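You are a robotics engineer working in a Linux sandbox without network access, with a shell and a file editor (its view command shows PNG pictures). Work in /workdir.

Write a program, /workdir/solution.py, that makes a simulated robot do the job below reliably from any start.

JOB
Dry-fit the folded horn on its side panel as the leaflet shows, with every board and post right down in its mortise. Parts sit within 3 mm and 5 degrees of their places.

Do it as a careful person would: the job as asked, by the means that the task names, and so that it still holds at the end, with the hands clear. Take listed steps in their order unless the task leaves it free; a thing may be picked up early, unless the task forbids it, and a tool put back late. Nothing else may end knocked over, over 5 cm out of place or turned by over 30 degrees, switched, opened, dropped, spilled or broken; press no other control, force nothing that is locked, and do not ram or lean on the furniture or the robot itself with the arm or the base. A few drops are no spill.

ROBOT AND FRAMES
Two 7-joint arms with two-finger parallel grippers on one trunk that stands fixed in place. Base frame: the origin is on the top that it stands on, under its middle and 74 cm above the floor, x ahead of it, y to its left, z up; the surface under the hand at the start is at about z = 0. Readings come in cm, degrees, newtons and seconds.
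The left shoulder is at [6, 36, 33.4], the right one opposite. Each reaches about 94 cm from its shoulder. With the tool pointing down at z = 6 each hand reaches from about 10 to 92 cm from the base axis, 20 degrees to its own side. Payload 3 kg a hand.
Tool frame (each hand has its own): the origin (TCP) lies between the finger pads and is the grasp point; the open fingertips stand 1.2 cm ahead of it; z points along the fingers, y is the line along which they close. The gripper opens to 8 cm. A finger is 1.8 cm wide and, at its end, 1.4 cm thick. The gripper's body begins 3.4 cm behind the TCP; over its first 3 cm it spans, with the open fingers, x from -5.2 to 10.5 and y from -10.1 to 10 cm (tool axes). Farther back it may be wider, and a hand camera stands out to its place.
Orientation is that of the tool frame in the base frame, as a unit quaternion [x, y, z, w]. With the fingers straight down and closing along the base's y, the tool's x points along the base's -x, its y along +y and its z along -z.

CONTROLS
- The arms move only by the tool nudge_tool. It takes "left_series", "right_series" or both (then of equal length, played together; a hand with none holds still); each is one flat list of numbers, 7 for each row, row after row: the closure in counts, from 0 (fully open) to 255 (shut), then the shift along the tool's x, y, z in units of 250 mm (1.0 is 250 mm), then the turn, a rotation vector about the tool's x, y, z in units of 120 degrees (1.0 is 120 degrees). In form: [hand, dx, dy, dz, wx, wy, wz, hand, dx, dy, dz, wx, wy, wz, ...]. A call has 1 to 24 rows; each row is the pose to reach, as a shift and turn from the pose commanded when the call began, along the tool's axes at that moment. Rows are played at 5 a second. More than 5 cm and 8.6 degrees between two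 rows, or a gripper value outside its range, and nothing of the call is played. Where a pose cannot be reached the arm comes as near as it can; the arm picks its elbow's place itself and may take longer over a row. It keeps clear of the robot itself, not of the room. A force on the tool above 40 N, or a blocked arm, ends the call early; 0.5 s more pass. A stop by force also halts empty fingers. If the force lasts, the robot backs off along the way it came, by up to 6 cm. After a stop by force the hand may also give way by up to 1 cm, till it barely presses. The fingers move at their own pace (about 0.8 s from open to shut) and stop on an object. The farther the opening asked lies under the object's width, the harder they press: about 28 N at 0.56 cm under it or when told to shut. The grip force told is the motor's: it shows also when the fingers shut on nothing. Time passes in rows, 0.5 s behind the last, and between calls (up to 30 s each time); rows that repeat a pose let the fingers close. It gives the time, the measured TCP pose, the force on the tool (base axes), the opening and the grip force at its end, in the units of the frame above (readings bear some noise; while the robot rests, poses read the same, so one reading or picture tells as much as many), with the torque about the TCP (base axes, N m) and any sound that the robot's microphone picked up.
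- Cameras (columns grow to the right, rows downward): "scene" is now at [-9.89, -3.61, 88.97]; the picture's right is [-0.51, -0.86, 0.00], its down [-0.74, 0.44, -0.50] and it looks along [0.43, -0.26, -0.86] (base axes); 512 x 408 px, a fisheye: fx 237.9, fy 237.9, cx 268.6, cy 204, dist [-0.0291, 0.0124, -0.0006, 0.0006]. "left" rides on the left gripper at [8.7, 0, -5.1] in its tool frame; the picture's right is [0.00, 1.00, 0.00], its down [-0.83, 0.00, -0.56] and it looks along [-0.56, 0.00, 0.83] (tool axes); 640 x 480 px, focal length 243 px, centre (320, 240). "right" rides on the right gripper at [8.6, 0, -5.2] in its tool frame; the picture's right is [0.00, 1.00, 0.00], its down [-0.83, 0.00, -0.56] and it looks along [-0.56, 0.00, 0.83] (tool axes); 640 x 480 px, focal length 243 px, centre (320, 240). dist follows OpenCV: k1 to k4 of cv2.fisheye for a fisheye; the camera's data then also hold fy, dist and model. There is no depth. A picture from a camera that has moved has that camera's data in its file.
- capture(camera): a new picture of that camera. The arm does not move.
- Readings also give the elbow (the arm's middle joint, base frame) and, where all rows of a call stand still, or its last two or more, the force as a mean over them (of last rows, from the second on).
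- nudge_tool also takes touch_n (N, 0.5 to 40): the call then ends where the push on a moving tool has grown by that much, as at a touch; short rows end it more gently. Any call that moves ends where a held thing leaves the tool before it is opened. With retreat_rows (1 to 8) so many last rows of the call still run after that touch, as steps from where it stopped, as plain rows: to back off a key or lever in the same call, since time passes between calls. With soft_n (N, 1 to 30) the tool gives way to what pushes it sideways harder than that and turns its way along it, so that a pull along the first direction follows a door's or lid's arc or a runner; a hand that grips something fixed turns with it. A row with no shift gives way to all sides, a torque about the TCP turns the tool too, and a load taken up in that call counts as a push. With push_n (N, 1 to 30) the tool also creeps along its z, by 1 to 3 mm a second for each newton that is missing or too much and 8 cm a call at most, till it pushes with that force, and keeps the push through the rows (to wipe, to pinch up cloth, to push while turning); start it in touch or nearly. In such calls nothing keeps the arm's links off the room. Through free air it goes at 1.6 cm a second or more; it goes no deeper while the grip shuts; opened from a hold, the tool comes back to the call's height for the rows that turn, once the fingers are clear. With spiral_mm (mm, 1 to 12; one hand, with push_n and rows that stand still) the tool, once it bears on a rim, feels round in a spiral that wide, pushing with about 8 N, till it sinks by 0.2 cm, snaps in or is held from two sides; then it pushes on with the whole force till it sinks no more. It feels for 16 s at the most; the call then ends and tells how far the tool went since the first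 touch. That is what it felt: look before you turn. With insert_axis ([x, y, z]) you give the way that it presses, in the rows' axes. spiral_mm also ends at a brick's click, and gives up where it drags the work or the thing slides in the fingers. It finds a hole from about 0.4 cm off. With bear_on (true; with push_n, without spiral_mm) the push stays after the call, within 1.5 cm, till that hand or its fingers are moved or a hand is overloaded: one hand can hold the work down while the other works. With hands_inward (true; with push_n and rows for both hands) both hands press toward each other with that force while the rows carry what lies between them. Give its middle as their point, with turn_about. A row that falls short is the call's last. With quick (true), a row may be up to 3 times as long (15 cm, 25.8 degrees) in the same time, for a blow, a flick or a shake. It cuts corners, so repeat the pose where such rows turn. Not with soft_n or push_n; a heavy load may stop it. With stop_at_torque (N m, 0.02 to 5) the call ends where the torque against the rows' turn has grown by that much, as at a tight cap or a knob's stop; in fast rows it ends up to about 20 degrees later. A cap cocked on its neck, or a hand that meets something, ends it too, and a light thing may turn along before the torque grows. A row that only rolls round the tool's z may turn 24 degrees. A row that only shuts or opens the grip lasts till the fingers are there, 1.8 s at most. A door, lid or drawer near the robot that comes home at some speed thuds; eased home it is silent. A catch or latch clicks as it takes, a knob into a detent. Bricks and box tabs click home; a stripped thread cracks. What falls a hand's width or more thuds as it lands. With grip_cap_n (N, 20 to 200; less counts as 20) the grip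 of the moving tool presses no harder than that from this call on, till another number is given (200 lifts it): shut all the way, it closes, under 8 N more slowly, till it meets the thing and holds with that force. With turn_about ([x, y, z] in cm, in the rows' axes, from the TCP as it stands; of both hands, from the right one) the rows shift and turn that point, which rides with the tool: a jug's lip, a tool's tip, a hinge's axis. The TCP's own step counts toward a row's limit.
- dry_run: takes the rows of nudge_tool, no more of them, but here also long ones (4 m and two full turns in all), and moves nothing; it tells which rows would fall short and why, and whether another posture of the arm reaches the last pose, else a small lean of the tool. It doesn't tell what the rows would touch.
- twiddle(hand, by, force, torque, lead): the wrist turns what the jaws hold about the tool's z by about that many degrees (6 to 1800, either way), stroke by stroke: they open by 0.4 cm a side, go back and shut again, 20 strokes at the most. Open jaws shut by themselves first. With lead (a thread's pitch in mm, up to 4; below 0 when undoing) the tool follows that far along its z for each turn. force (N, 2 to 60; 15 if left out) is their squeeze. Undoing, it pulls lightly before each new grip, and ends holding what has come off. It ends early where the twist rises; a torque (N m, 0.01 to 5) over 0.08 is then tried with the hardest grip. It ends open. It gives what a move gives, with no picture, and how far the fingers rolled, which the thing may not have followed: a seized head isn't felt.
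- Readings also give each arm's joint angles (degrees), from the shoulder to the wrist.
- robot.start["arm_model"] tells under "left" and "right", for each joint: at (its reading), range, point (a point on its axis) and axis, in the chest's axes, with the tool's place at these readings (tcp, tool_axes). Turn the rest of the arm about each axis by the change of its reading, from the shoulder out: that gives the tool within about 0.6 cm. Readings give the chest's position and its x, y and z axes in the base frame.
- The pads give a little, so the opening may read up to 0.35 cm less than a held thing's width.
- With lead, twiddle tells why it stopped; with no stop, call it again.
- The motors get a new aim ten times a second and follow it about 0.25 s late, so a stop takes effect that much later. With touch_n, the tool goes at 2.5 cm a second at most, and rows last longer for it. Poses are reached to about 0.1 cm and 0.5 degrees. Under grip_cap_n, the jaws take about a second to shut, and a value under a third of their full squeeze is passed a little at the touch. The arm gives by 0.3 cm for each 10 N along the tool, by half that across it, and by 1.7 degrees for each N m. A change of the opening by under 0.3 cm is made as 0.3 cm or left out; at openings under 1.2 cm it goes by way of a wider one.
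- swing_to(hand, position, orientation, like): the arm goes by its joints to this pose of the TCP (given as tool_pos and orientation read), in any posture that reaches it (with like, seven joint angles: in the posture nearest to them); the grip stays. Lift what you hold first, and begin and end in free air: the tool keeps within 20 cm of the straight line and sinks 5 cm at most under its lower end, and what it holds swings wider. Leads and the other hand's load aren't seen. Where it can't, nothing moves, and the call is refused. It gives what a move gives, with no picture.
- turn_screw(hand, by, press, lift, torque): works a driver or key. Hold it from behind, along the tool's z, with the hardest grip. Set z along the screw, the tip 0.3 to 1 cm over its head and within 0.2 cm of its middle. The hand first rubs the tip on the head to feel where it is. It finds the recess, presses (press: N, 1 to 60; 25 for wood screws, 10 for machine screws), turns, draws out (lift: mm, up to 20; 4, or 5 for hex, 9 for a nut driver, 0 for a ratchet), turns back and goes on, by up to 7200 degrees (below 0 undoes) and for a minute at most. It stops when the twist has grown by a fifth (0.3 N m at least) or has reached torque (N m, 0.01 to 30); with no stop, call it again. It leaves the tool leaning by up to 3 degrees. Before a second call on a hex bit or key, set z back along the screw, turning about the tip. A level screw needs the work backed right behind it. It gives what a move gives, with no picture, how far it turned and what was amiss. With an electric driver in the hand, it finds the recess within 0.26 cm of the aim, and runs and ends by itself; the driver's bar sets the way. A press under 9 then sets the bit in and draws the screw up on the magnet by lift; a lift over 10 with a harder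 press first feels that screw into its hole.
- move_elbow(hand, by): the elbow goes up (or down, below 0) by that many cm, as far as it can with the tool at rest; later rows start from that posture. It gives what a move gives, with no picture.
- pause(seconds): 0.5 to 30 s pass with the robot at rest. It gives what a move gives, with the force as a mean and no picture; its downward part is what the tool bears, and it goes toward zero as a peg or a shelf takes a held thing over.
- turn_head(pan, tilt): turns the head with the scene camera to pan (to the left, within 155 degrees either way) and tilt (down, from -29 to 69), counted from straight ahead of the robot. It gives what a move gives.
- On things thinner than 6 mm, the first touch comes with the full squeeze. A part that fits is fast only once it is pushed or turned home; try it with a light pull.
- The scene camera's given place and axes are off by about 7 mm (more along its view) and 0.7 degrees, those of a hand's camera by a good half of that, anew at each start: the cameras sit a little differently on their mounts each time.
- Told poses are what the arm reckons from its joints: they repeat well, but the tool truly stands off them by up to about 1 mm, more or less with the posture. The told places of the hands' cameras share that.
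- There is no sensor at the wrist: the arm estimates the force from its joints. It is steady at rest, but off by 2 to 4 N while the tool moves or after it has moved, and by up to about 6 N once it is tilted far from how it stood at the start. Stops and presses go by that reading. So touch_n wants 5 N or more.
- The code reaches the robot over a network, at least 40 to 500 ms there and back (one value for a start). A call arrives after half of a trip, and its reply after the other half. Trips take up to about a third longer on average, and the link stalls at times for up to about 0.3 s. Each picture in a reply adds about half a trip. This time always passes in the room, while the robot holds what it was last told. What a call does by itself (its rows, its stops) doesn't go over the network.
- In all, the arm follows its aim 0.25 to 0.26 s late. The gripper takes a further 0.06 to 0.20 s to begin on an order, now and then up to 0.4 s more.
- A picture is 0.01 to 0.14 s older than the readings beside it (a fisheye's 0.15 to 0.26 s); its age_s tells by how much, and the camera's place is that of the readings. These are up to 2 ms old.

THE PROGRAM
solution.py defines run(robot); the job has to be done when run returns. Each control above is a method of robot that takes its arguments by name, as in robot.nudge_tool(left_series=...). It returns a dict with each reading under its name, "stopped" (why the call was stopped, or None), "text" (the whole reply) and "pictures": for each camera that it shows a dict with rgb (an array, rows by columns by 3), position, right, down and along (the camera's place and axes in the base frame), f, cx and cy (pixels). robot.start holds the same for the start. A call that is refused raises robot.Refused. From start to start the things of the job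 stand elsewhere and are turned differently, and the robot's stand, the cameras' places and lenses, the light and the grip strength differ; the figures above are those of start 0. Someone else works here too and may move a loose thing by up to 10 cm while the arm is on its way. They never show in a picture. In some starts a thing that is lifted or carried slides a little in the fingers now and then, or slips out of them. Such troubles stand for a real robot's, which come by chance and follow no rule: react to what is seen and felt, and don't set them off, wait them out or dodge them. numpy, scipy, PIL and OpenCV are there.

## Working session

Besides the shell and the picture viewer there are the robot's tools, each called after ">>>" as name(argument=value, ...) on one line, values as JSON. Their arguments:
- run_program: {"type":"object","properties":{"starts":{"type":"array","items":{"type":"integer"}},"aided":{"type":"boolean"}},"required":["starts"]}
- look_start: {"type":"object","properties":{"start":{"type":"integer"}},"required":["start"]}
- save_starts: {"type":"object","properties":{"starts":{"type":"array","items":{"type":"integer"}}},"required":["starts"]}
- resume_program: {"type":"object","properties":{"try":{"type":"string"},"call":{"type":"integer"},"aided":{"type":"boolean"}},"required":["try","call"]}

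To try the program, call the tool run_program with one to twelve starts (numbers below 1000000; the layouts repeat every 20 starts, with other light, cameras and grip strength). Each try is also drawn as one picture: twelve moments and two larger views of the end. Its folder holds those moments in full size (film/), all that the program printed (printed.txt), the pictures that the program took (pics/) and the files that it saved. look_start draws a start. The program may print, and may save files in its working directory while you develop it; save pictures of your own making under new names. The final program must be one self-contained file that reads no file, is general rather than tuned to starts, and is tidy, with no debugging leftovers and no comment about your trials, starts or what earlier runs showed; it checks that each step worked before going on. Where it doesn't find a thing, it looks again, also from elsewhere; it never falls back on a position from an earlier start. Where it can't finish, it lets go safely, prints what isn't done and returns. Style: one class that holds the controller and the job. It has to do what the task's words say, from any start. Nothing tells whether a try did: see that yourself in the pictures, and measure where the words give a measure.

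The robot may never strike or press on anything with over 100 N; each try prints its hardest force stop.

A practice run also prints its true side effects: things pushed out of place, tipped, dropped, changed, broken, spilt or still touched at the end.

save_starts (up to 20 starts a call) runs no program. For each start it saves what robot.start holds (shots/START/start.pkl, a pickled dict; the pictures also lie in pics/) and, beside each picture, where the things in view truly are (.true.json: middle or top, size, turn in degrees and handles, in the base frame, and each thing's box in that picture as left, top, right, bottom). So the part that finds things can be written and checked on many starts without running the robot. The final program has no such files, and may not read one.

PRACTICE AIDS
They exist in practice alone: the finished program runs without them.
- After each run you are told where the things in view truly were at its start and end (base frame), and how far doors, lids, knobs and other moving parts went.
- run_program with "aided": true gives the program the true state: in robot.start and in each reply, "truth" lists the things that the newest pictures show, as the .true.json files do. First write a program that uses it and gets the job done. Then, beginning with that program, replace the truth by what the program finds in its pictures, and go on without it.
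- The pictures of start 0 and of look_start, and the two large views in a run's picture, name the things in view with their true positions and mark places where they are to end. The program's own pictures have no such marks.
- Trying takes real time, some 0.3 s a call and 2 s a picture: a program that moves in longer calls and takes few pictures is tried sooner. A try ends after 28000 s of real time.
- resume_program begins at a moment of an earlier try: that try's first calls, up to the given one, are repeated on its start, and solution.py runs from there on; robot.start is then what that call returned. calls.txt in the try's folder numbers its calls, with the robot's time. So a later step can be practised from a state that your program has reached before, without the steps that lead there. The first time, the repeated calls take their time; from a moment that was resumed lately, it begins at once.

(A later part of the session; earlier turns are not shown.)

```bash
            middle = (part.pose @ MIDDLE)[:2, 3]
            return sorted(itertools.chain(*areas), key=lambda view: norm(view.eye[:2, 3] - middle))[:4]

        guesses, stayed = [], []
        for part in self.parts:
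            pose, share = self.locate(part, nearest(part), (0.2, 0.2, 0.15, 0.7, 0.5, 1.5))
            moved = numbers(inv(part.pose) @ pose @ frame(z=HEIGHT))[:4] - (0, 0, HEIGHT, 0)
            self.note("check", part.name, moved, share)
            if share > 0.5 and not part.stray and (np.abs(moved) < (0.45, 0.4, 0.3, 3)).all():
                stayed.append(part)
            else:
                guesses.append(SimpleNamespace(name=part.name, pose=pose, seat=None, stray=True, faced=False))
        self.parts = stayed
        if self.missing():
            guesses += [guess for views in areas for guess in self.guesses(views)]
        for enough in (0.75, 0.62, 0.52):
            guesses = [guess for guess in guesses if guess.name in self.missing() and self.has_room(guess)]
            for guess in guesses:
                guess.pose, guess.share = self.locate(guess, nearest(guess), (0.5, 0.5, 0.5, 3, 1.5, 4), (4, 3, 2))
            for guess in sorted(guesses, key=lambda guess: -guess.share):
                if guess.share > enough and guess.name in self.missing() and self.has_room(guess):
                    self.note("found", guess.name, numbers(guess.pose @ MIDDLE), guess.share)
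                    self.parts.append(self.settle(guess))
            guesses = [guess for guess in guesses if guess.share > 0.3 and all(guess is not part for part in self.parts)]

    def settle(self, part):
        """Turn a found part's frame upward, and tell whether it stands in its mortise, stands in a rack or has strayed."""
        if part.name == "post":
            axis = part.pose[:3, 2] * np.sign(part.pose[2, 2])
            bearing = np.degrees(np.arctan2(axis[0], -axis[1]))
            part.pose = frame(*(part.pose @ MIDDLE)[:3, 3], bearing, 0, lean(part.pose)) @ inv(MIDDLE)
        elif part.pose[2, 2] < 0:
            part.pose = turned(part.pose, 0, 0, 0, 0, 0, 180)
        if part.pose[2, 1] < 0:
            part.pose = turned(part.pose, 0, 0, 0, 180)
        if lean(part.pose) < 4.5:
            x, y, z, yaw = numbers(part.pose @ frame(z=HEIGHT))[:4]
            part.pose = frame(x, y, z - HEIGHT, yaw * (part.name != "post"))
            for step, (name, place) in enumerate(STEPS):
                *shift, turn = numbers(inv(self.seat_pose(step)) @ part.pose)[:4]
                if name == part.name and (np.abs(shift) < (0.45, 0.45, 0.3)).all() and abs((turn + 90) % 180 - 90) < 3:
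                    part.pose, part.seat, part.stray = self.seat_pose(step) @ frame(yaw=180 * (abs(turn) > 90)), step, False
            if abs(y) > PANEL_SIZE[1] / 2 + 5 and self.ground(part.pose[:3, 3]) > part.pose[2, 3] + 0.27:
                part.pose, part.stray = at_height(part.pose, RACK_FLOOR), False
                if all(norm((slot.pose - part.pose)[:2, 3]) > 3 or slot.name != part.name for slot in self.slots):
                    self.slots.append(SimpleNamespace(name=part.name, pose=part.pose))
        return part

''')
rep('''DOWN = np.diag''','''ROLLS = np.tile(np.eye(4), (49, 1, 1))
ROLLS[:, :3, :3] = Rotation.from_euler("x", np.linspace(-120, 120, 49)[:, None], degrees=True).as_matrix()
DOWN = np.diag''')
cut('    def inspect(self','    def face_baffle','''    def inspect(self, part, hand, turn):
        """Look at a standing part from above, with both its ends in the picture; again from elsewhere if that shows too little."""
        for tilts, aside in (((25, 20, 15, 10, 0), 0.0), ((15, 25, 0), 3.0), ((15, 25, 0), -3.0)):
            tools = (aloft(self.panel[hand] @ part.pose @ frame(0, aside, 9) @ self.grasp_pose(turn, offset, tilt))
                     for offset in (0, 2, -2, 4, -4) for tilt in tilts)
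            tool = next((tool for tool in tools if self.reachable(hand, tool)), None)
            if tool is not None and self.travel(hand, tool):
                pose, share = self.locate(part, [self.look(hand)], (0.3, 0.3, 0.05, 1.0))
                self.note("inspect", part.name, hand, numbers(inv(part.pose) @ pose), share)
                if share > (0.4 if part.name == "post" else 0.5):
                    return pose
        raise Astray

''')
rep('''        """Turn the baffle's frame toward its opening, as a look at its face shows it."""''','''        """Turn the baffle's frame toward its opening, if a look at its face shows it."""''')
rep('''                return
        raise Unfinished("the baffle's opening was not seen")
''','''                return
''')
cut('    @staticmethod\n    def corners(name)','def run(robot)','''    @staticmethod
    @functools.cache
    def bulk(name, trim=0.0):
        """Points spread through a part, up to `trim` from its ends, its top and its foot."""
        half = max(LENGTHS[name] / 2 - trim, 0.3)
        return np.array(list(itertools.product(np.linspace(-half, half, 2 + int(half / 0.45)), (-0.3, 0.3),
                                               np.linspace(trim, HEIGHT - trim, 9))))

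    @staticmethod
    def girth(name):
        return 2 * POST_RADIUS if name == "post" else THICKNESS

    @staticmethod
    def ground(points):
        """The height of the bench, or of what is fixed to it, under each point (panel frame)."""
        return np.max([np.where((np.abs(points[..., :2] - middle) < half).all(-1), top, -PANEL_SIZE[2])
                       for middle, half, top in PLATFORMS], 0)

    def touches(self, points, part, margin):
        """Whether any of the points (panel frame) comes within the margin of a part."""
        local = apply(inv(part.pose), points)
        if part.name == "post":
            local[:, 0], local[:, 1] = norm(local[:, :2], axis=1) * 0.72, 0
        return any(((local > low) & (local < high)).all(1).any() for low, high in self.solids(part.name, margin))

    def hits(self, points, margin, but):
        return any(self.touches(points, part, margin) for part in self.parts if part is not but)

    def free_above(self, part, pose):
        """Whether the part can be lifted straight up from this pose, or lowered into it."""
        points = apply(pose, self.bulk(part.name, 0.45))
        return not self.hits(np.vstack([points + (0, 0, lift) for lift in np.arange(0.6, 10, 1.1)]), 0.2, part)

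    @staticmethod
    def fingers(opening):
        return FINGERS + np.sign(FINGERS) * (0, opening / 2, 0)

    def gripper_fits(self, part, tool, opening, short=0.0):
        """Whether the gripper at this pose (panel frame) keeps off everything else; its fingers may stop `short` of their depth."""
        body, fingers = apply(tool, BODY), apply(tool @ frame(z=-short), self.fingers(opening))
        body = body[body[:, 2] < max(apply(other.pose, self.bulk(other.name))[:, 2].max() for other in self.parts) + 1]
        return not (self.hits(fingers, 0.06, part) or self.hits(body, 0.3, part)
                    or (fingers[:, 2] < self.ground(fingers)).any() or (body[:, 2] < self.ground(body) + 0.8).any())

    def room_to_open(self, part, pose, grasp):
        """The widest opening with which the gripper takes or leaves a part at this pose without touching anything."""
        if self.touches(apply(part.pose @ grasp, UNDERSIDE), part, 0.3):
            return None
        openings = (self.girth(part.name) + 2 * gap for gap in FINGER_GAPS)
        return next((opening for opening in openings if self.gripper_fits(part, pose @ grasp, opening)), None)

    def can_carry(self, hand, start, goal, load):
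        """Whether the arm gets from start to goal with a load (points in the tool's frame), clear of both arms and the wall."""
        path = self.route(hand, aloft(start), aloft(goal), load)
        swept = np.vstack([apply(pose, load) for pose in path])
        return (all(norm(swept[:, :2] - arm.shoulder, axis=1).min() > 12 for arm in self.arms.values())
                and self.intrusion(apply(inv(self.panel[hand]), swept)) < 1 and all(self.reachable(hand, pose) for pose in path[::4]))

    def plans(self, part, source, target, hands=HANDS, allowed=lambda grasp: True):
        """Ways to carry a part from source to target (panel frame), the most comfortable first."""
        name, ends = part.name, (source, target)
        if not all(self.free_above(part, pose) for pose in ends):
            return
        if name == "post":
            turns, flips, offsets = range(0, 360, 30), range(0, 360, 30), (0,)
        else:
            turns, flips = (0, 180), (0,) if name == "baffle" and target[2, 3] > RACK_FLOOR + 0.15 else (0, 180)
            offsets = [s for s in np.arange(-4, 4.1, 0.5) if abs(s) <= LENGTHS[name] / 2 - SHOULDER + 0.25]

        @functools.cache
        def strain(hand, end, turn, offset, tilt):
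            tool = self.panel[hand] @ ends[end] @ self.grasp_pose(turn, offset, tilt)
            radius = self.polar(hand, tool[:3, 3])[0]
            if not 27.5 - 0.25 * tilt < radius < 81:
                return np.inf
            return abs(self.wrist_roll(hand, tool)) / 150 + max(0, radius - 72) / 4

        @functools.cache
        def within_reach(hand, end, *how):
            tool = self.panel[hand] @ ends[end] @ self.grasp_pose(*how, 2.2)
            return self.reachable(hand, tool) and self.reachable(hand, aloft(tool))

        @functools.cache
        def opening(end, *how):
            grasp = self.grasp_pose(*how)
            return (end or allowed(grasp)) and self.room_to_open(part, ends[end], grasp)

        options = []
        for hand, turn, flip, offset, tilt in itertools.product(hands, turns, flips, offsets, (0, 10, 15, 20, 25)):
            ways = (0, turn, offset, tilt), (1, (turn + flip) % 360, offset, tilt)
            swing = abs((numbers(inv(source) @ target)[3] + flip + 180) % 360 - 180)
            cost = (sum(strain(hand, *way) for way in ways) + tilt / 6 + abs(offset) * (0.4 + LENGTHS[name] / 25)
                    + swing / 60 + 0.5 * self.parked[hand])
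            if cost < np.inf:
                options += [(cost + 4 * (GRIP_DEPTHS[0] - depth), hand, flip, depth, ways) for depth in GRIP_DEPTHS]
        for cost, hand, flip, depth, ways in sorted(options):
            if not all(within_reach(hand, *way) and opening(*way, depth) for way in ways):
                continue
            grasp, seat = self.grasp_pose(*ways[0][1:], depth), target @ frame(yaw=flip)
            if self.can_carry(hand, *(self.panel[hand] @ pose @ grasp for pose in (source, seat)), apply(inv(grasp), self.corners(name))):
                yield SimpleNamespace(hand=hand, grasp=grasp, turn=ways[0][1], depth=depth, seat=seat, cost=cost,
                                      openings=[opening(*way, depth) for way in ways],
                                      how=(ways[0][1], flip, *ways[0][2:], depth))

    @staticmethod
    def corners(name):
        half = max(LENGTHS[name] / 2, POST_RADIUS)
        return np.array([(x, 0, z) for x in np.linspace(-half, half, 5) for z in (0, HEIGHT)])

    @staticmethod
    def seat_pose(step):
        x, y, turn = STEPS[step][1]
        return frame(x, y, -TENON, turn)

    def open_steps(self):
        return [step for step in range(len(STEPS)) if all(part.seat != step for part in self.parts)]

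    def slots_for(self, name):
        """The racks' slots that are large enough for a part."""
        return [slot.pose for slot in self.slots if (slot.name == "post") == (name == "post") and LENGTHS[slot.name] >= LENGTHS[name]]

    def itinerary(self, step):
        """The part to take from a rack for this step and the moves that get it to its mortise, or None."""
        name, target = STEPS[step][0], self.seat_pose(step)
        waiting = [part for part in self.parts if part.name == name and part.seat is None and not part.stray
                   and (name != "baffle" or part.faced)]
        twins = [self.seat_pose(other) for other in self.open_steps() if other != step and STEPS[other][0] == name]
        choices = []
        for part in waiting:
            plan = next(self.plans(part, part.pose, target), None)
            if plan:
                rest = [next(self.plans(twin, twin.pose, seat), None)
                        for twin, seat in zip([twin for twin in waiting if twin is not part], twins)]
                choices.append((plan.cost + sum(other.cost if other else 20 for other in rest), part, [plan]))
        for part, slot in itertools.product([] if choices else waiting, self.slots_for(name)):
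            for first in itertools.islice(self.plans(part, part.pose, slot), 4):
                second = next(self.plans(part, first.seat, target), None)
                if second:
                    choices.append((first.cost + second.cost, part, [first, second]))
        return min(choices, key=lambda choice: choice[0])[1:] if choices else None

    # ---------------------------------------------------------------- handling

    def close_in(self, part, plan):
        """Slide the fingers over a part's top and shut them; tell whether they have it."""
        hand, pose = plan.hand, self.panel[plan.hand] @ part.pose
        tool, up = pose @ plan.grasp, pose[:3, 2]
        if (self.move(hand, [raised(tool, plan.depth + back, up) for back in (8, 4, 2)])
                and self.move(hand, [raised(tool, plan.depth, up)], step=0.5, touch_n=10)):
            self.grip(hand, plan.openings[0])
            if self.move(hand, [tool], step=0.5, touch_n=12):
                self.grip(hand, 0.0)
                if abs(self.width(hand) - self.girth(part.name)) < 0.25:
                    return True
        self.withdraw(hand, plan.openings[0], up)
        return False

    def take_up(self, part, hand):
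        """Note how the part sits in the shut fingers; for one from a rack, the rack's floor tells more than the picture."""
        view = self.look(hand)
        felt = inv(view.tool) @ self.panel[hand] @ part.pose
        spread, trust = ((0.1, 0.2, 0.4, 1.0, 2.0), (0, 1, 1, 1, 1)) if part.stray else ((0.05, 0.1, 0.1, 0.5, 0.3), (0, 1, 0, 1, 0))
        change, _ = self.in_hand(part, hand, view, felt, spread)
        felt, seen = self.slid(felt, *change * trust * (1, 1, 1, part.name != "post", 1)), self.slid(felt, *change)
        self.load = SimpleNamespace(part=part, hand=hand, felt=felt, seen=seen, pose=felt, drop=0.0, swing=0.0)

    def take(self, part, plan):
        """Grip a standing part."""
        self.engage(plan.hand)
        self.opening[plan.hand] = self.girth(part.name) + 2 * FINGER_GAPS[0]
        part.pose = at_height(self.inspect(part, plan.hand, plan.turn), part.pose[2, 3])
        if not self.close_in(part, plan):
            raise Astray
        self.take_up(part, plan.hand)

    def check_load(self):
        """See that the part is still in the fingers, and follow it where it has slid or swung."""
        load = self.load
        if self.width(load.hand) < self.girth(load.part.name) / 2:
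            self.load = None
            raise Astray
        (_, _, drop, _, swing), share = self.in_hand(
            load.part, load.hand, self.look(load.hand), load.seen, (0.04, 0.03, 2.0, 0.2, 3.0),
            (load.drop, load.swing), np.arange(-3.6, 0.1, 0.15))
        if share > 0.25:
            load.drop, load.swing = drop * (min(drop, load.drop) < -0.3), swing * (abs(swing) > 0.9)
            load.pose = self.slid(load.felt, 0, 0, load.drop, 0, load.swing)
        return swing * np.sign(load.pose[1, 1])

    def side_step(self, part, seat):
        """A shift that keeps the part off its neighbours on the way down to its seat."""
        points = apply(seat, self.bulk(part.name, 0.15))
        shifts = (0, 0, 0), (-0.7, 0, 0), (0.7, 0, 0), (0, 0.7, 0), (0, -0.7, 0)
        return next((shift for shift in shifts if not self.hits(points + shift, 0.55, part)), shifts[0])

    def bring(self, seat):
        """Carry the part over everything else, and down till its foot is just above the seat's rim."""
        load = self.load
        hand, outline = load.hand, apply(load.pose, self.corners(load.part.name))
        aside, seat = frame(*self.panel[hand][:3, :3] @ self.side_step(load.part, seat)), self.panel[hand] @ seat
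        goal = aside @ seat @ inv(load.pose)
        height = self.panel[hand][2, 3] + HEIGHT - TENON + SLIDE_ROOM + (goal[2, 3] - seat[2, 3])
        if not self.move(hand, [raised(self.aim[hand], 4.5)], step=0.6, rest=0):
            self.check_load()
        over_start, over_goal = at_height(self.aim[hand], max(height, self.aim[hand][2, 3])), at_height(goal, height)
        rows = (self.rows(self.aim[hand], [over_start], 4.8) + [over_start]
                + self.rows(over_start, self.route(hand, over_start, over_goal, outline), 4.8, 8.3) + [over_goal]
                + self.rows(over_goal, [raised(goal, TENON + 3.0)], 4.8))
        arrived = self.cruise(hand, rows + rows[-1:])
        for _ in range(3):
            self.check_load()
            if not arrived:
                raise Unfinished(f"the way of the {load.part.name} is blocked")
            tool = seat @ inv(load.pose)
            if self.move(hand, [raised(aside @ tool, TENON + 0.9), raised(tool, TENON + 0.4)], step=0.5, touch_n=12):
                break

    def insert(self, seat):
        """Feel the tenon into its slot and press it home; returns how high its foot came to stand, or None."""
        load = self.load
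        hand, way, in_rack = load.hand, 1, seat[2, 3] < RACK_FLOOR + 0.15
        seat = self.panel[hand] @ seat
        self.check_load()
        for along, across in sorted(TRIALS, key=lambda trial: in_rack and trial[0] != 0):
            aim = seat @ frame(way * along, across)
            self.move(hand, [raised(aim @ inv(load.pose), TENON + 0.3)], step=0.3, rest=2)
            lag = 0.7 * numbers(inv(aim) @ self.tool(hand) @ load.pose)
            tool = aim @ frame(-lag[0], -lag[1], 0, -lag[3]) @ inv(load.pose)
            self.move(hand, [raised(tool, TENON + 0.15)])
            self.move(hand, [raised(tool, -0.45)], step=0.15, rest=3, touch_n=22)
            pitch = self.check_load()
            height = (inv(seat) @ self.tool(hand) @ load.pose)[2, 3]
            self.note("insert", way * along, across, numbers(inv(seat) @ self.tool(hand) @ load.pose), self.reading[hand + "_wrist_force"])
            if height < 0.22:
                return height
            if (along, across) == TRIALS[0] and pitch < 0:
                way = -1
            self.move(hand, [raised(self.tool(hand), TENON + 0.5)], step=0.3)
        return None

    def withdraw(self, hand, opening, way=(0, 0, 1)):
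        """Open the fingers where they are and draw them clear."""
        self.move(hand, [self.tool(hand)])
        self.grip(hand, opening)
        if self.load and self.load.hand == hand:
            self.load = None
        self.move(hand, [raised(self.aim[hand], 4.5, way)], step=0.6, rest=0)
        self.move(hand, [aloft(raised(self.aim[hand], 3, way))], rest=0)

    def put(self, plan):
        """Set the held part into the plan's slot or mortise and see that it stands; one that won't go in is put back."""
        part, hand = self.load.part, plan.hand
        self.note("plan", part.name, hand, plan.how)
        self.bring(plan.seat)
        height = self.insert(plan.seat)
        if height is None and not part.stray:
            self.bring(part.pose)
            self.insert(part.pose)
        self.withdraw(hand, plan.openings[1 if height is not None or part.stray else 0])
        if height is None:
            raise Astray
        in_rack = plan.seat[2, 3] < RACK_FLOOR + 0.15
        part.pose, part.stray = raised(plan.seat, min(height, 0.0) * in_rack), False
        part.seat = None if in_rack else self.open_steps()[0]
        if np.abs(numbers(inv(part.pose) @ self.inspect(part, hand, plan.turn))[:3]).max() > 0.45:
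            raise Astray

    # ---------------------------------------------------------------- strays

    def untried(self, part, *how):
        """Whether this way of handling a part has not yet been tried where it lies; from now on it counts as tried."""
        middle = (part.pose @ MIDDLE)[:3, 3]
        if any(how == other and norm(middle - place) < 0.8 for other, place in self.tried):
            return False
        self.tried.append((how, middle))
        return True

    def targets(self, part):
        """Where a stray part can go: its mortise if its turn has come, or a rack."""
        step = self.open_steps()[0]
        due = STEPS[step][0] == part.name and (part.name != "baffle" or part.faced)
        return [self.seat_pose(step)] * due + sorted(self.slots_for(part.name), key=lambda slot: -abs(slot[1, 3]))

    def move_standing(self, part):
        """Carry off a stray part that can be gripped by its top as it stands."""
        if lean(part.pose) > 50 or (part.name != "post" and part.pose[2, 1] > 0.08):
            return False
        if part.name == "baffle":
            self.face_baffle(part)
        for target in self.targets(part):
            for plan in itertools.islice(self.plans(part, part.pose, target), 12):
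                if self.untried(part, "take", plan.hand, plan.turn, round(plan.grasp[0, 3] / 2)):
                    self.take(part, plan)
                    self.put(plan)
                    return True
        return False

    def pinches(self, part, pose):
        """Ways to pinch a part that lies at this pose by its edges, and to hold it up for the other hand."""
        name, spots = part.name, []
        tips = 0.1 - self.girth(name) / 2
        if name != "post":
            spots.append((frame(LENGTHS[name] / 2 - 0.85, tips, HEIGHT / 2, roll=-90), HEIGHT - 2 * TENON, (0, 180)))
        if LENGTHS[name] < FULL_OPENING:
            spots.append((frame(0, tips, 1.9, roll=-90) @ frame(yaw=90), LENGTHS[name] or 2 * POST_RADIUS, (180,)))
        if not self.free_above(part, pose):
            return
        for tilt, flip, (spot, width, turns) in itertools.product((0, 12, -12, 24, -24), (0, 180), spots):
            for turn, hand in itertools.product(turns, sorted(HANDS, key=lambda hand: abs(self.arms[hand].shoulder[1] - (self.panel[hand] @ pose)[1, 3]))):
                lying = turned(pose, 0, 0, 0, 0, flip)
                grasp = spot @ frame(pitch=tilt) @ frame(z=1.2 + 0.9 * np.tan(np.radians(abs(tilt))), yaw=turn) @ DOWN
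                tool, opening = self.panel[hand] @ lying @ grasp, min(FULL_OPENING, width + 1.0)
                air = frame(*HAND_OVER, 180 * (hand == "right"), 0, 45) @ frame(-spot[0, 3] / 2) @ inv(MIDDLE)
                if (all(self.reachable(hand, one) for one in (tool, aloft(tool), air @ grasp))
                        and self.gripper_fits(part, lying @ grasp, opening, 0.35)
                        and self.can_carry(hand, tool, air @ grasp, apply(inv(grasp), self.corners(name)))):
                    yield SimpleNamespace(hand=hand, lying=lying, grasp=grasp, width=width, opening=opening,
                                          air=inv(self.panel[hand]) @ air, how=(hand, flip, turn, width))

    def move_lying(self, part):
        """Pinch a lying part up with one hand, and pass it to the other, which sets it down upright."""
        for pinch in self.pinches(part, part.pose) if lean(part.pose) > 50 else ():
            giver = KDTree(apply(pinch.grasp, np.vstack([BODY, self.fingers(pinch.width)])))

            def apart(grasp):
                return giver.query(apply(grasp, np.vstack([BODY[::3], self.fingers(3.0)])), distance_upper_bound=1.9)[0].min() > 1.9

            plans = (next(self.plans(part, pinch.air, target, [self.other(pinch.hand)], apart), None) for target in self.targets(part))
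            plan = next(filter(None, plans), None)
            if plan and self.untried(part, "pinch", *pinch.how):
                self.pinch_up(part, pinch)
                self.take_over(part, pinch, plan)
                self.put(plan)
                return True
        return False

    def pinch_up(self, part, pinch):
        hand = pinch.hand
        self.note("pinch", part.name, pinch.how)
        self.engage(hand)
        self.opening[hand], part.pose = FULL_OPENING, pinch.lying
        x, y, z = (part.pose @ pinch.grasp)[:3, 3]
        yaw = numbers(part.pose @ pinch.grasp @ DOWN)[3]
        poses = [self.viewpoint(hand, *apply(frame(x, y, yaw=yaw), (0, aside, 0))[:2], max(z + 10, 13), yaw, 10) for aside in (4, -4, 0)]
        views = [self.look(hand) for pose in poses if pose is not None and self.travel(hand, pose)]
        pose, share = self.locate(part, views, (0.3, 0.3, 0.3, 1.5, 1.5, 2)) if views else (None, 0)
        self.note("near", numbers(inv(part.pose) @ pose), share)
        if share < 0.45:
            raise Astray
        part.pose = pinch.lying = pose
        tool, up = self.panel[hand] @ pose @ pinch.grasp, (self.panel[hand] @ pose)[:3, 1]
        self.opening[hand] = pinch.opening
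        above = raised(tool, self.girth(part.name) + 0.7, up)
        self.travel(hand, at_height(above, self.aim[hand][2, 3]))
        if self.move(hand, [above], step=0.5, rest=2, touch_n=10):
            tool = frame(*0.7 * (self.aim[hand] - self.tool(hand))[:3, 3]) @ tool
            self.move(hand, [raised(tool, self.girth(part.name) + 0.3, up)])
            self.move(hand, [tool], step=0.2, rest=2, touch_n=8)
        short = (self.tool(hand) - tool)[:3, 3] @ up
        if short < 0.45:
            self.move(hand, [self.tool(hand)])
            self.grip(hand, 0.0)
        self.note("pinched", short, self.width(hand))
        if short >= 0.45 or abs(self.width(hand) - pinch.width) > 0.25:
            self.withdraw(hand, pinch.opening)
            raise Astray
        held = inv(self.tool(hand)) @ self.panel[hand] @ pose
        self.load = SimpleNamespace(part=part, hand=hand, pose=held)
        self.move(hand, [raised(self.aim[hand], 8)], step=0.6)
        if abs(self.width(hand) - pinch.width) < 0.25:
            self.travel(hand, self.panel[hand] @ pinch.air @ inv(held), CARRY_HEIGHT + 3, apply(held, self.corners(part.name)), 3.0)
        if abs(self.width(hand) - pinch.width) > 0.25:
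            self.load = None
            raise Astray
        part.pose = inv(self.panel[hand]) @ self.tool(hand) @ held

    def take_over(self, part, pinch, plan):
        """Grip a part that the other hand holds up; if that fails, it is laid down again."""
        hand, giver = plan.hand, pinch.hand
        self.opening[hand], self.parked[hand] = FULL_OPENING / 2, False
        poses = [self.panel[hand] @ part.pose @ frame(0, aside, 11) @ self.grasp_pose(plan.turn, 0, 15) for aside in (-5, 0)]
        views = [self.look(hand) for pose in poses if self.travel(hand, pose)]
        held, pivot = part.pose, frame(*pinch.grasp[:3, 3])
        sags = [SimpleNamespace(name=part.name, pose=held @ pinch.grasp @ frame(pitch=sag) @ inv(pinch.grasp)) for sag in range(-12, 13, 3)]
        self.parts.remove(part)
        fits = [self.locate(sag, views, (0.4, 0.4, 0.3, 2, 1.5, 1), (8, 5, 3, 2)) for sag in sags] if views else [(held, 0)]
        self.parts.append(part)
        part.pose, share = max(fits, key=lambda fit: fit[1])
        self.note("in air", numbers(inv(held) @ part.pose), share)
        if share > 0.4 and self.close_in(part, plan):
            self.withdraw(giver, pinch.opening, (self.panel[giver] @ part.pose)[:3, 1])
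            self.park(giver)
            self.take_up(part, hand)
            return
        self.park(hand)
        tool = self.panel[giver] @ pinch.lying @ inv(self.load.pose)
        self.travel(giver, raised(tool, 8), CARRY_HEIGHT + 3, apply(self.load.pose, self.corners(part.name)), 3.0)
        self.move(giver, [tool], step=0.5, touch_n=8)
        self.withdraw(giver, pinch.opening)
        raise Astray

    def stand_up(self, part):
        """Straddle the top of a leaning board and tip it up about its foot."""
        x, y, z, yaw, pitch, roll = numbers(part.pose)
        if part.name == "post" or not 4.5 < roll < 50:
            return False
        opening = (THICKNESS + 1.2 * np.sin(np.radians(roll))) / np.cos(np.radians(roll)) + 0.9
        upright, reach = frame(x, y, z - THICKNESS / 2 * np.sin(np.radians(roll)), yaw, pitch), LENGTHS[part.name] / 2 - 0.5
        for offset, turn, hand in itertools.product(sorted(np.linspace(-reach, reach, 15), key=abs), (0, 180), sorted(HANDS, key=self.parked.get)):
            grasp = self.grasp_pose(turn, offset, 0, TENON * (abs(offset) > reach - 1.5))
            point = grasp[:3, 3] - (0, 0, 0.5)
            tools = [frame(*apply(frame(x, y, z, yaw, pitch, roll * share), point) - apply(upright, point)) @ upright @ grasp
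                     for share in (1, 0.67, 0.33)] + [upright @ grasp]
            if (all(self.gripper_fits(part, tool, opening) for tool in tools)
                    and all(self.reachable(hand, self.panel[hand] @ tool) for tool in (tools[0], tools[-1], raised(tools[0], 10)))
                    and self.untried(part, "stand", round(offset / 3))):
                self.note("stand up", part.name, hand, offset, turn, opening)
                tools = [self.panel[hand] @ tool for tool in tools]
                self.engage(hand)
                self.opening[hand] = opening
                if (self.travel(hand, raised(tools[0], 3), CARRY_HEIGHT) and self.move(hand, tools[:1], step=0.4, touch_n=10)
                        and self.move(hand, tools[1:] + [raised(tools[-1], -0.5)], step=0.25, rest=3, touch_n=12)):
                    self.grip(hand, 0.0)
                    self.move(hand, [raised(tools[-1], -0.75)], step=0.1, rest=2, touch_n=8)
                self.withdraw(hand, opening)
                return True
        return False

    def drag(self, part):
        """Draw a lying part with the fingertips to where it can be pinched."""
        if lean(part.pose) < 50 or not self.free_above(part, part.pose):
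            return False
        points = apply(part.pose, self.bulk(part.name, 0.45))
        rim = points[np.isin(self.bulk(part.name, 0.45)[:, 2], (0.45, HEIGHT - 0.45))]
        spots = [(0, 0)] if part.name == "post" else [(0, 0), (0, 2), (0, -2), (2.5, 0), (-2.5, 0), (0, 3.2), (0, -3.2)]
        for distance, bearing in itertools.product((3, 5, 8, 12, 18), range(0, 360, 45)):
            way = frame(yaw=bearing)[:3, 0]
            steps = [way * step for step in np.arange(1, distance + 1.1, 1.0)]
            if (any(self.hits(points + step + (0, 0, 0.5), 0.1, part) or self.intrusion(points + step) > 1
                    or (self.ground(rim + step) > np.maximum(rim[:, 2] + 0.3, self.ground(rim))).any() for step in steps)
                    or not next(self.pinches(part, raised(part.pose, distance, way)), None)):
                continue
            for (x, z), tilt, turn, hand in itertools.product(spots, (0, 15), range(0, 360, 45), sorted(HANDS, key=self.parked.get)):
                tip = apply(part.pose, (x, self.girth(part.name) / 2, HEIGHT / 2 + z))
                tools = [frame(*tip + step, turn, tilt) @ frame(z=1.5) @ DOWN for step in (0, steps[len(steps) // 2], steps[-1])]
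                if (all(self.reachable(hand, self.panel[hand] @ tool) and self.gripper_fits(part, tool, 0.0) for tool in tools)
                        and self.reachable(hand, aloft(self.panel[hand] @ tools[0]))):
                    if not self.untried(part, "drag", bearing):
                        break
                    self.note("drag", part.name, hand, distance, bearing, x, z, tilt, turn)
                    start = self.panel[hand] @ tools[0]
                    self.engage(hand)
                    self.opening[hand] = 0.0
                    self.travel(hand, raised(start, 9), CARRY_HEIGHT)
                    self.move(hand, [raised(start, -1.5)], step=0.5, touch_n=7)
                    self.move(hand, [raised(self.aim[hand], distance + 1, self.panel[hand][:3, :3] @ way)], step=max(0.3, (distance + 1) / 22), push_n=10)
                    self.aim[hand] = self.tool(hand)
                    self.withdraw(hand, 0.0)
                    return True
        return False

    # ---------------------------------------------------------------- the job

    def do_step(self):
        """Take the next step's part from its rack to its mortise, if there is a way."""
        step = self.open_steps()[0]
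        for part in self.parts:
            if part.name == STEPS[step][0] == "baffle" and not (part.faced or part.stray):
                self.face_baffle(part)
        part, plans = self.itinerary(step) or (None, [])
        for plan in plans:
            self.take(part, plan)
            self.put(plan)
        return bool(plans)

    def tidy(self):
        """Do one thing that brings a stray part nearer to its place, if there is one."""
        strays = sorted((part for part in self.parts if part.stray), key=lambda part: -(part.pose @ MIDDLE)[2, 3])
        return any(action(part) for action in (self.move_standing, self.move_lying, self.stand_up, self.drag) for part in strays)

    def assemble(self):
        """Go through the steps, and take stock after each mishap and at the end."""
        further_looks = [(STATIONS[1], 0.0), (STATIONS[0], -8.0), (STATIONS[0], 8.0), (STATIONS[1], 0.0)]
        self.take_stock(STATIONS[0])
        for _ in range(MOST_MOVES):
            if not self.open_steps():
                return
            try:
                if not self.tidy():
                    if not (self.missing() and further_looks) and self.do_step():
                        if self.open_steps():
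                            continue
                    elif further_looks:
                        self.take_stock(*further_looks.pop(0))
                        continue
                    else:
                        break
            except Astray:
                self.note("ASTRAY")
                for hand in HANDS:
                    if not self.parked[hand]:
                        self.move(hand, [aloft(self.aim[hand])], step=1.0, touch_n=12)
            self.take_stock(STATIONS[0])
        raise Unfinished("no way was found to go on" + "".join(f", the {name} is not in sight" for name in self.missing()))

    def let_go(self):
        """Set down whatever is still held, and take both hands away."""
        if self.load:
            hand = self.load.hand
            self.move(hand, [at_height(self.aim[hand], 2.0)], step=0.5, touch_n=8)
            self.withdraw(hand, min(FULL_OPENING, self.width(hand) + 2 * FINGER_GAPS[-1]))
        for hand in HANDS:
            self.park(hand)

    def run(self):
        try:
            rough = self.find_panel()
            for hand in sorted(HANDS, key=self.parked.get):
                self.calibrate(hand, rough)
            self.assemble()
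            print("All boards and posts are down in their mortises.")
        except (Unfinished, self.robot.Refused) as trouble:
            print(f"Stopped: {trouble}. Not fitted: {', '.join(STEPS[step][0] for step in self.open_steps())}.")
        self.let_go()


''')
rep('from scipy.spatial.transform','from scipy.spatial import KDTree\nfrom scipy.spatial.transform')
open('sol.py','w').write(s)
E
python3 -c "import sol"; grep -n "self.step\|free_slots\|seated" sol.py; wc -l sol.py
```

```text
1422 sol.py
```

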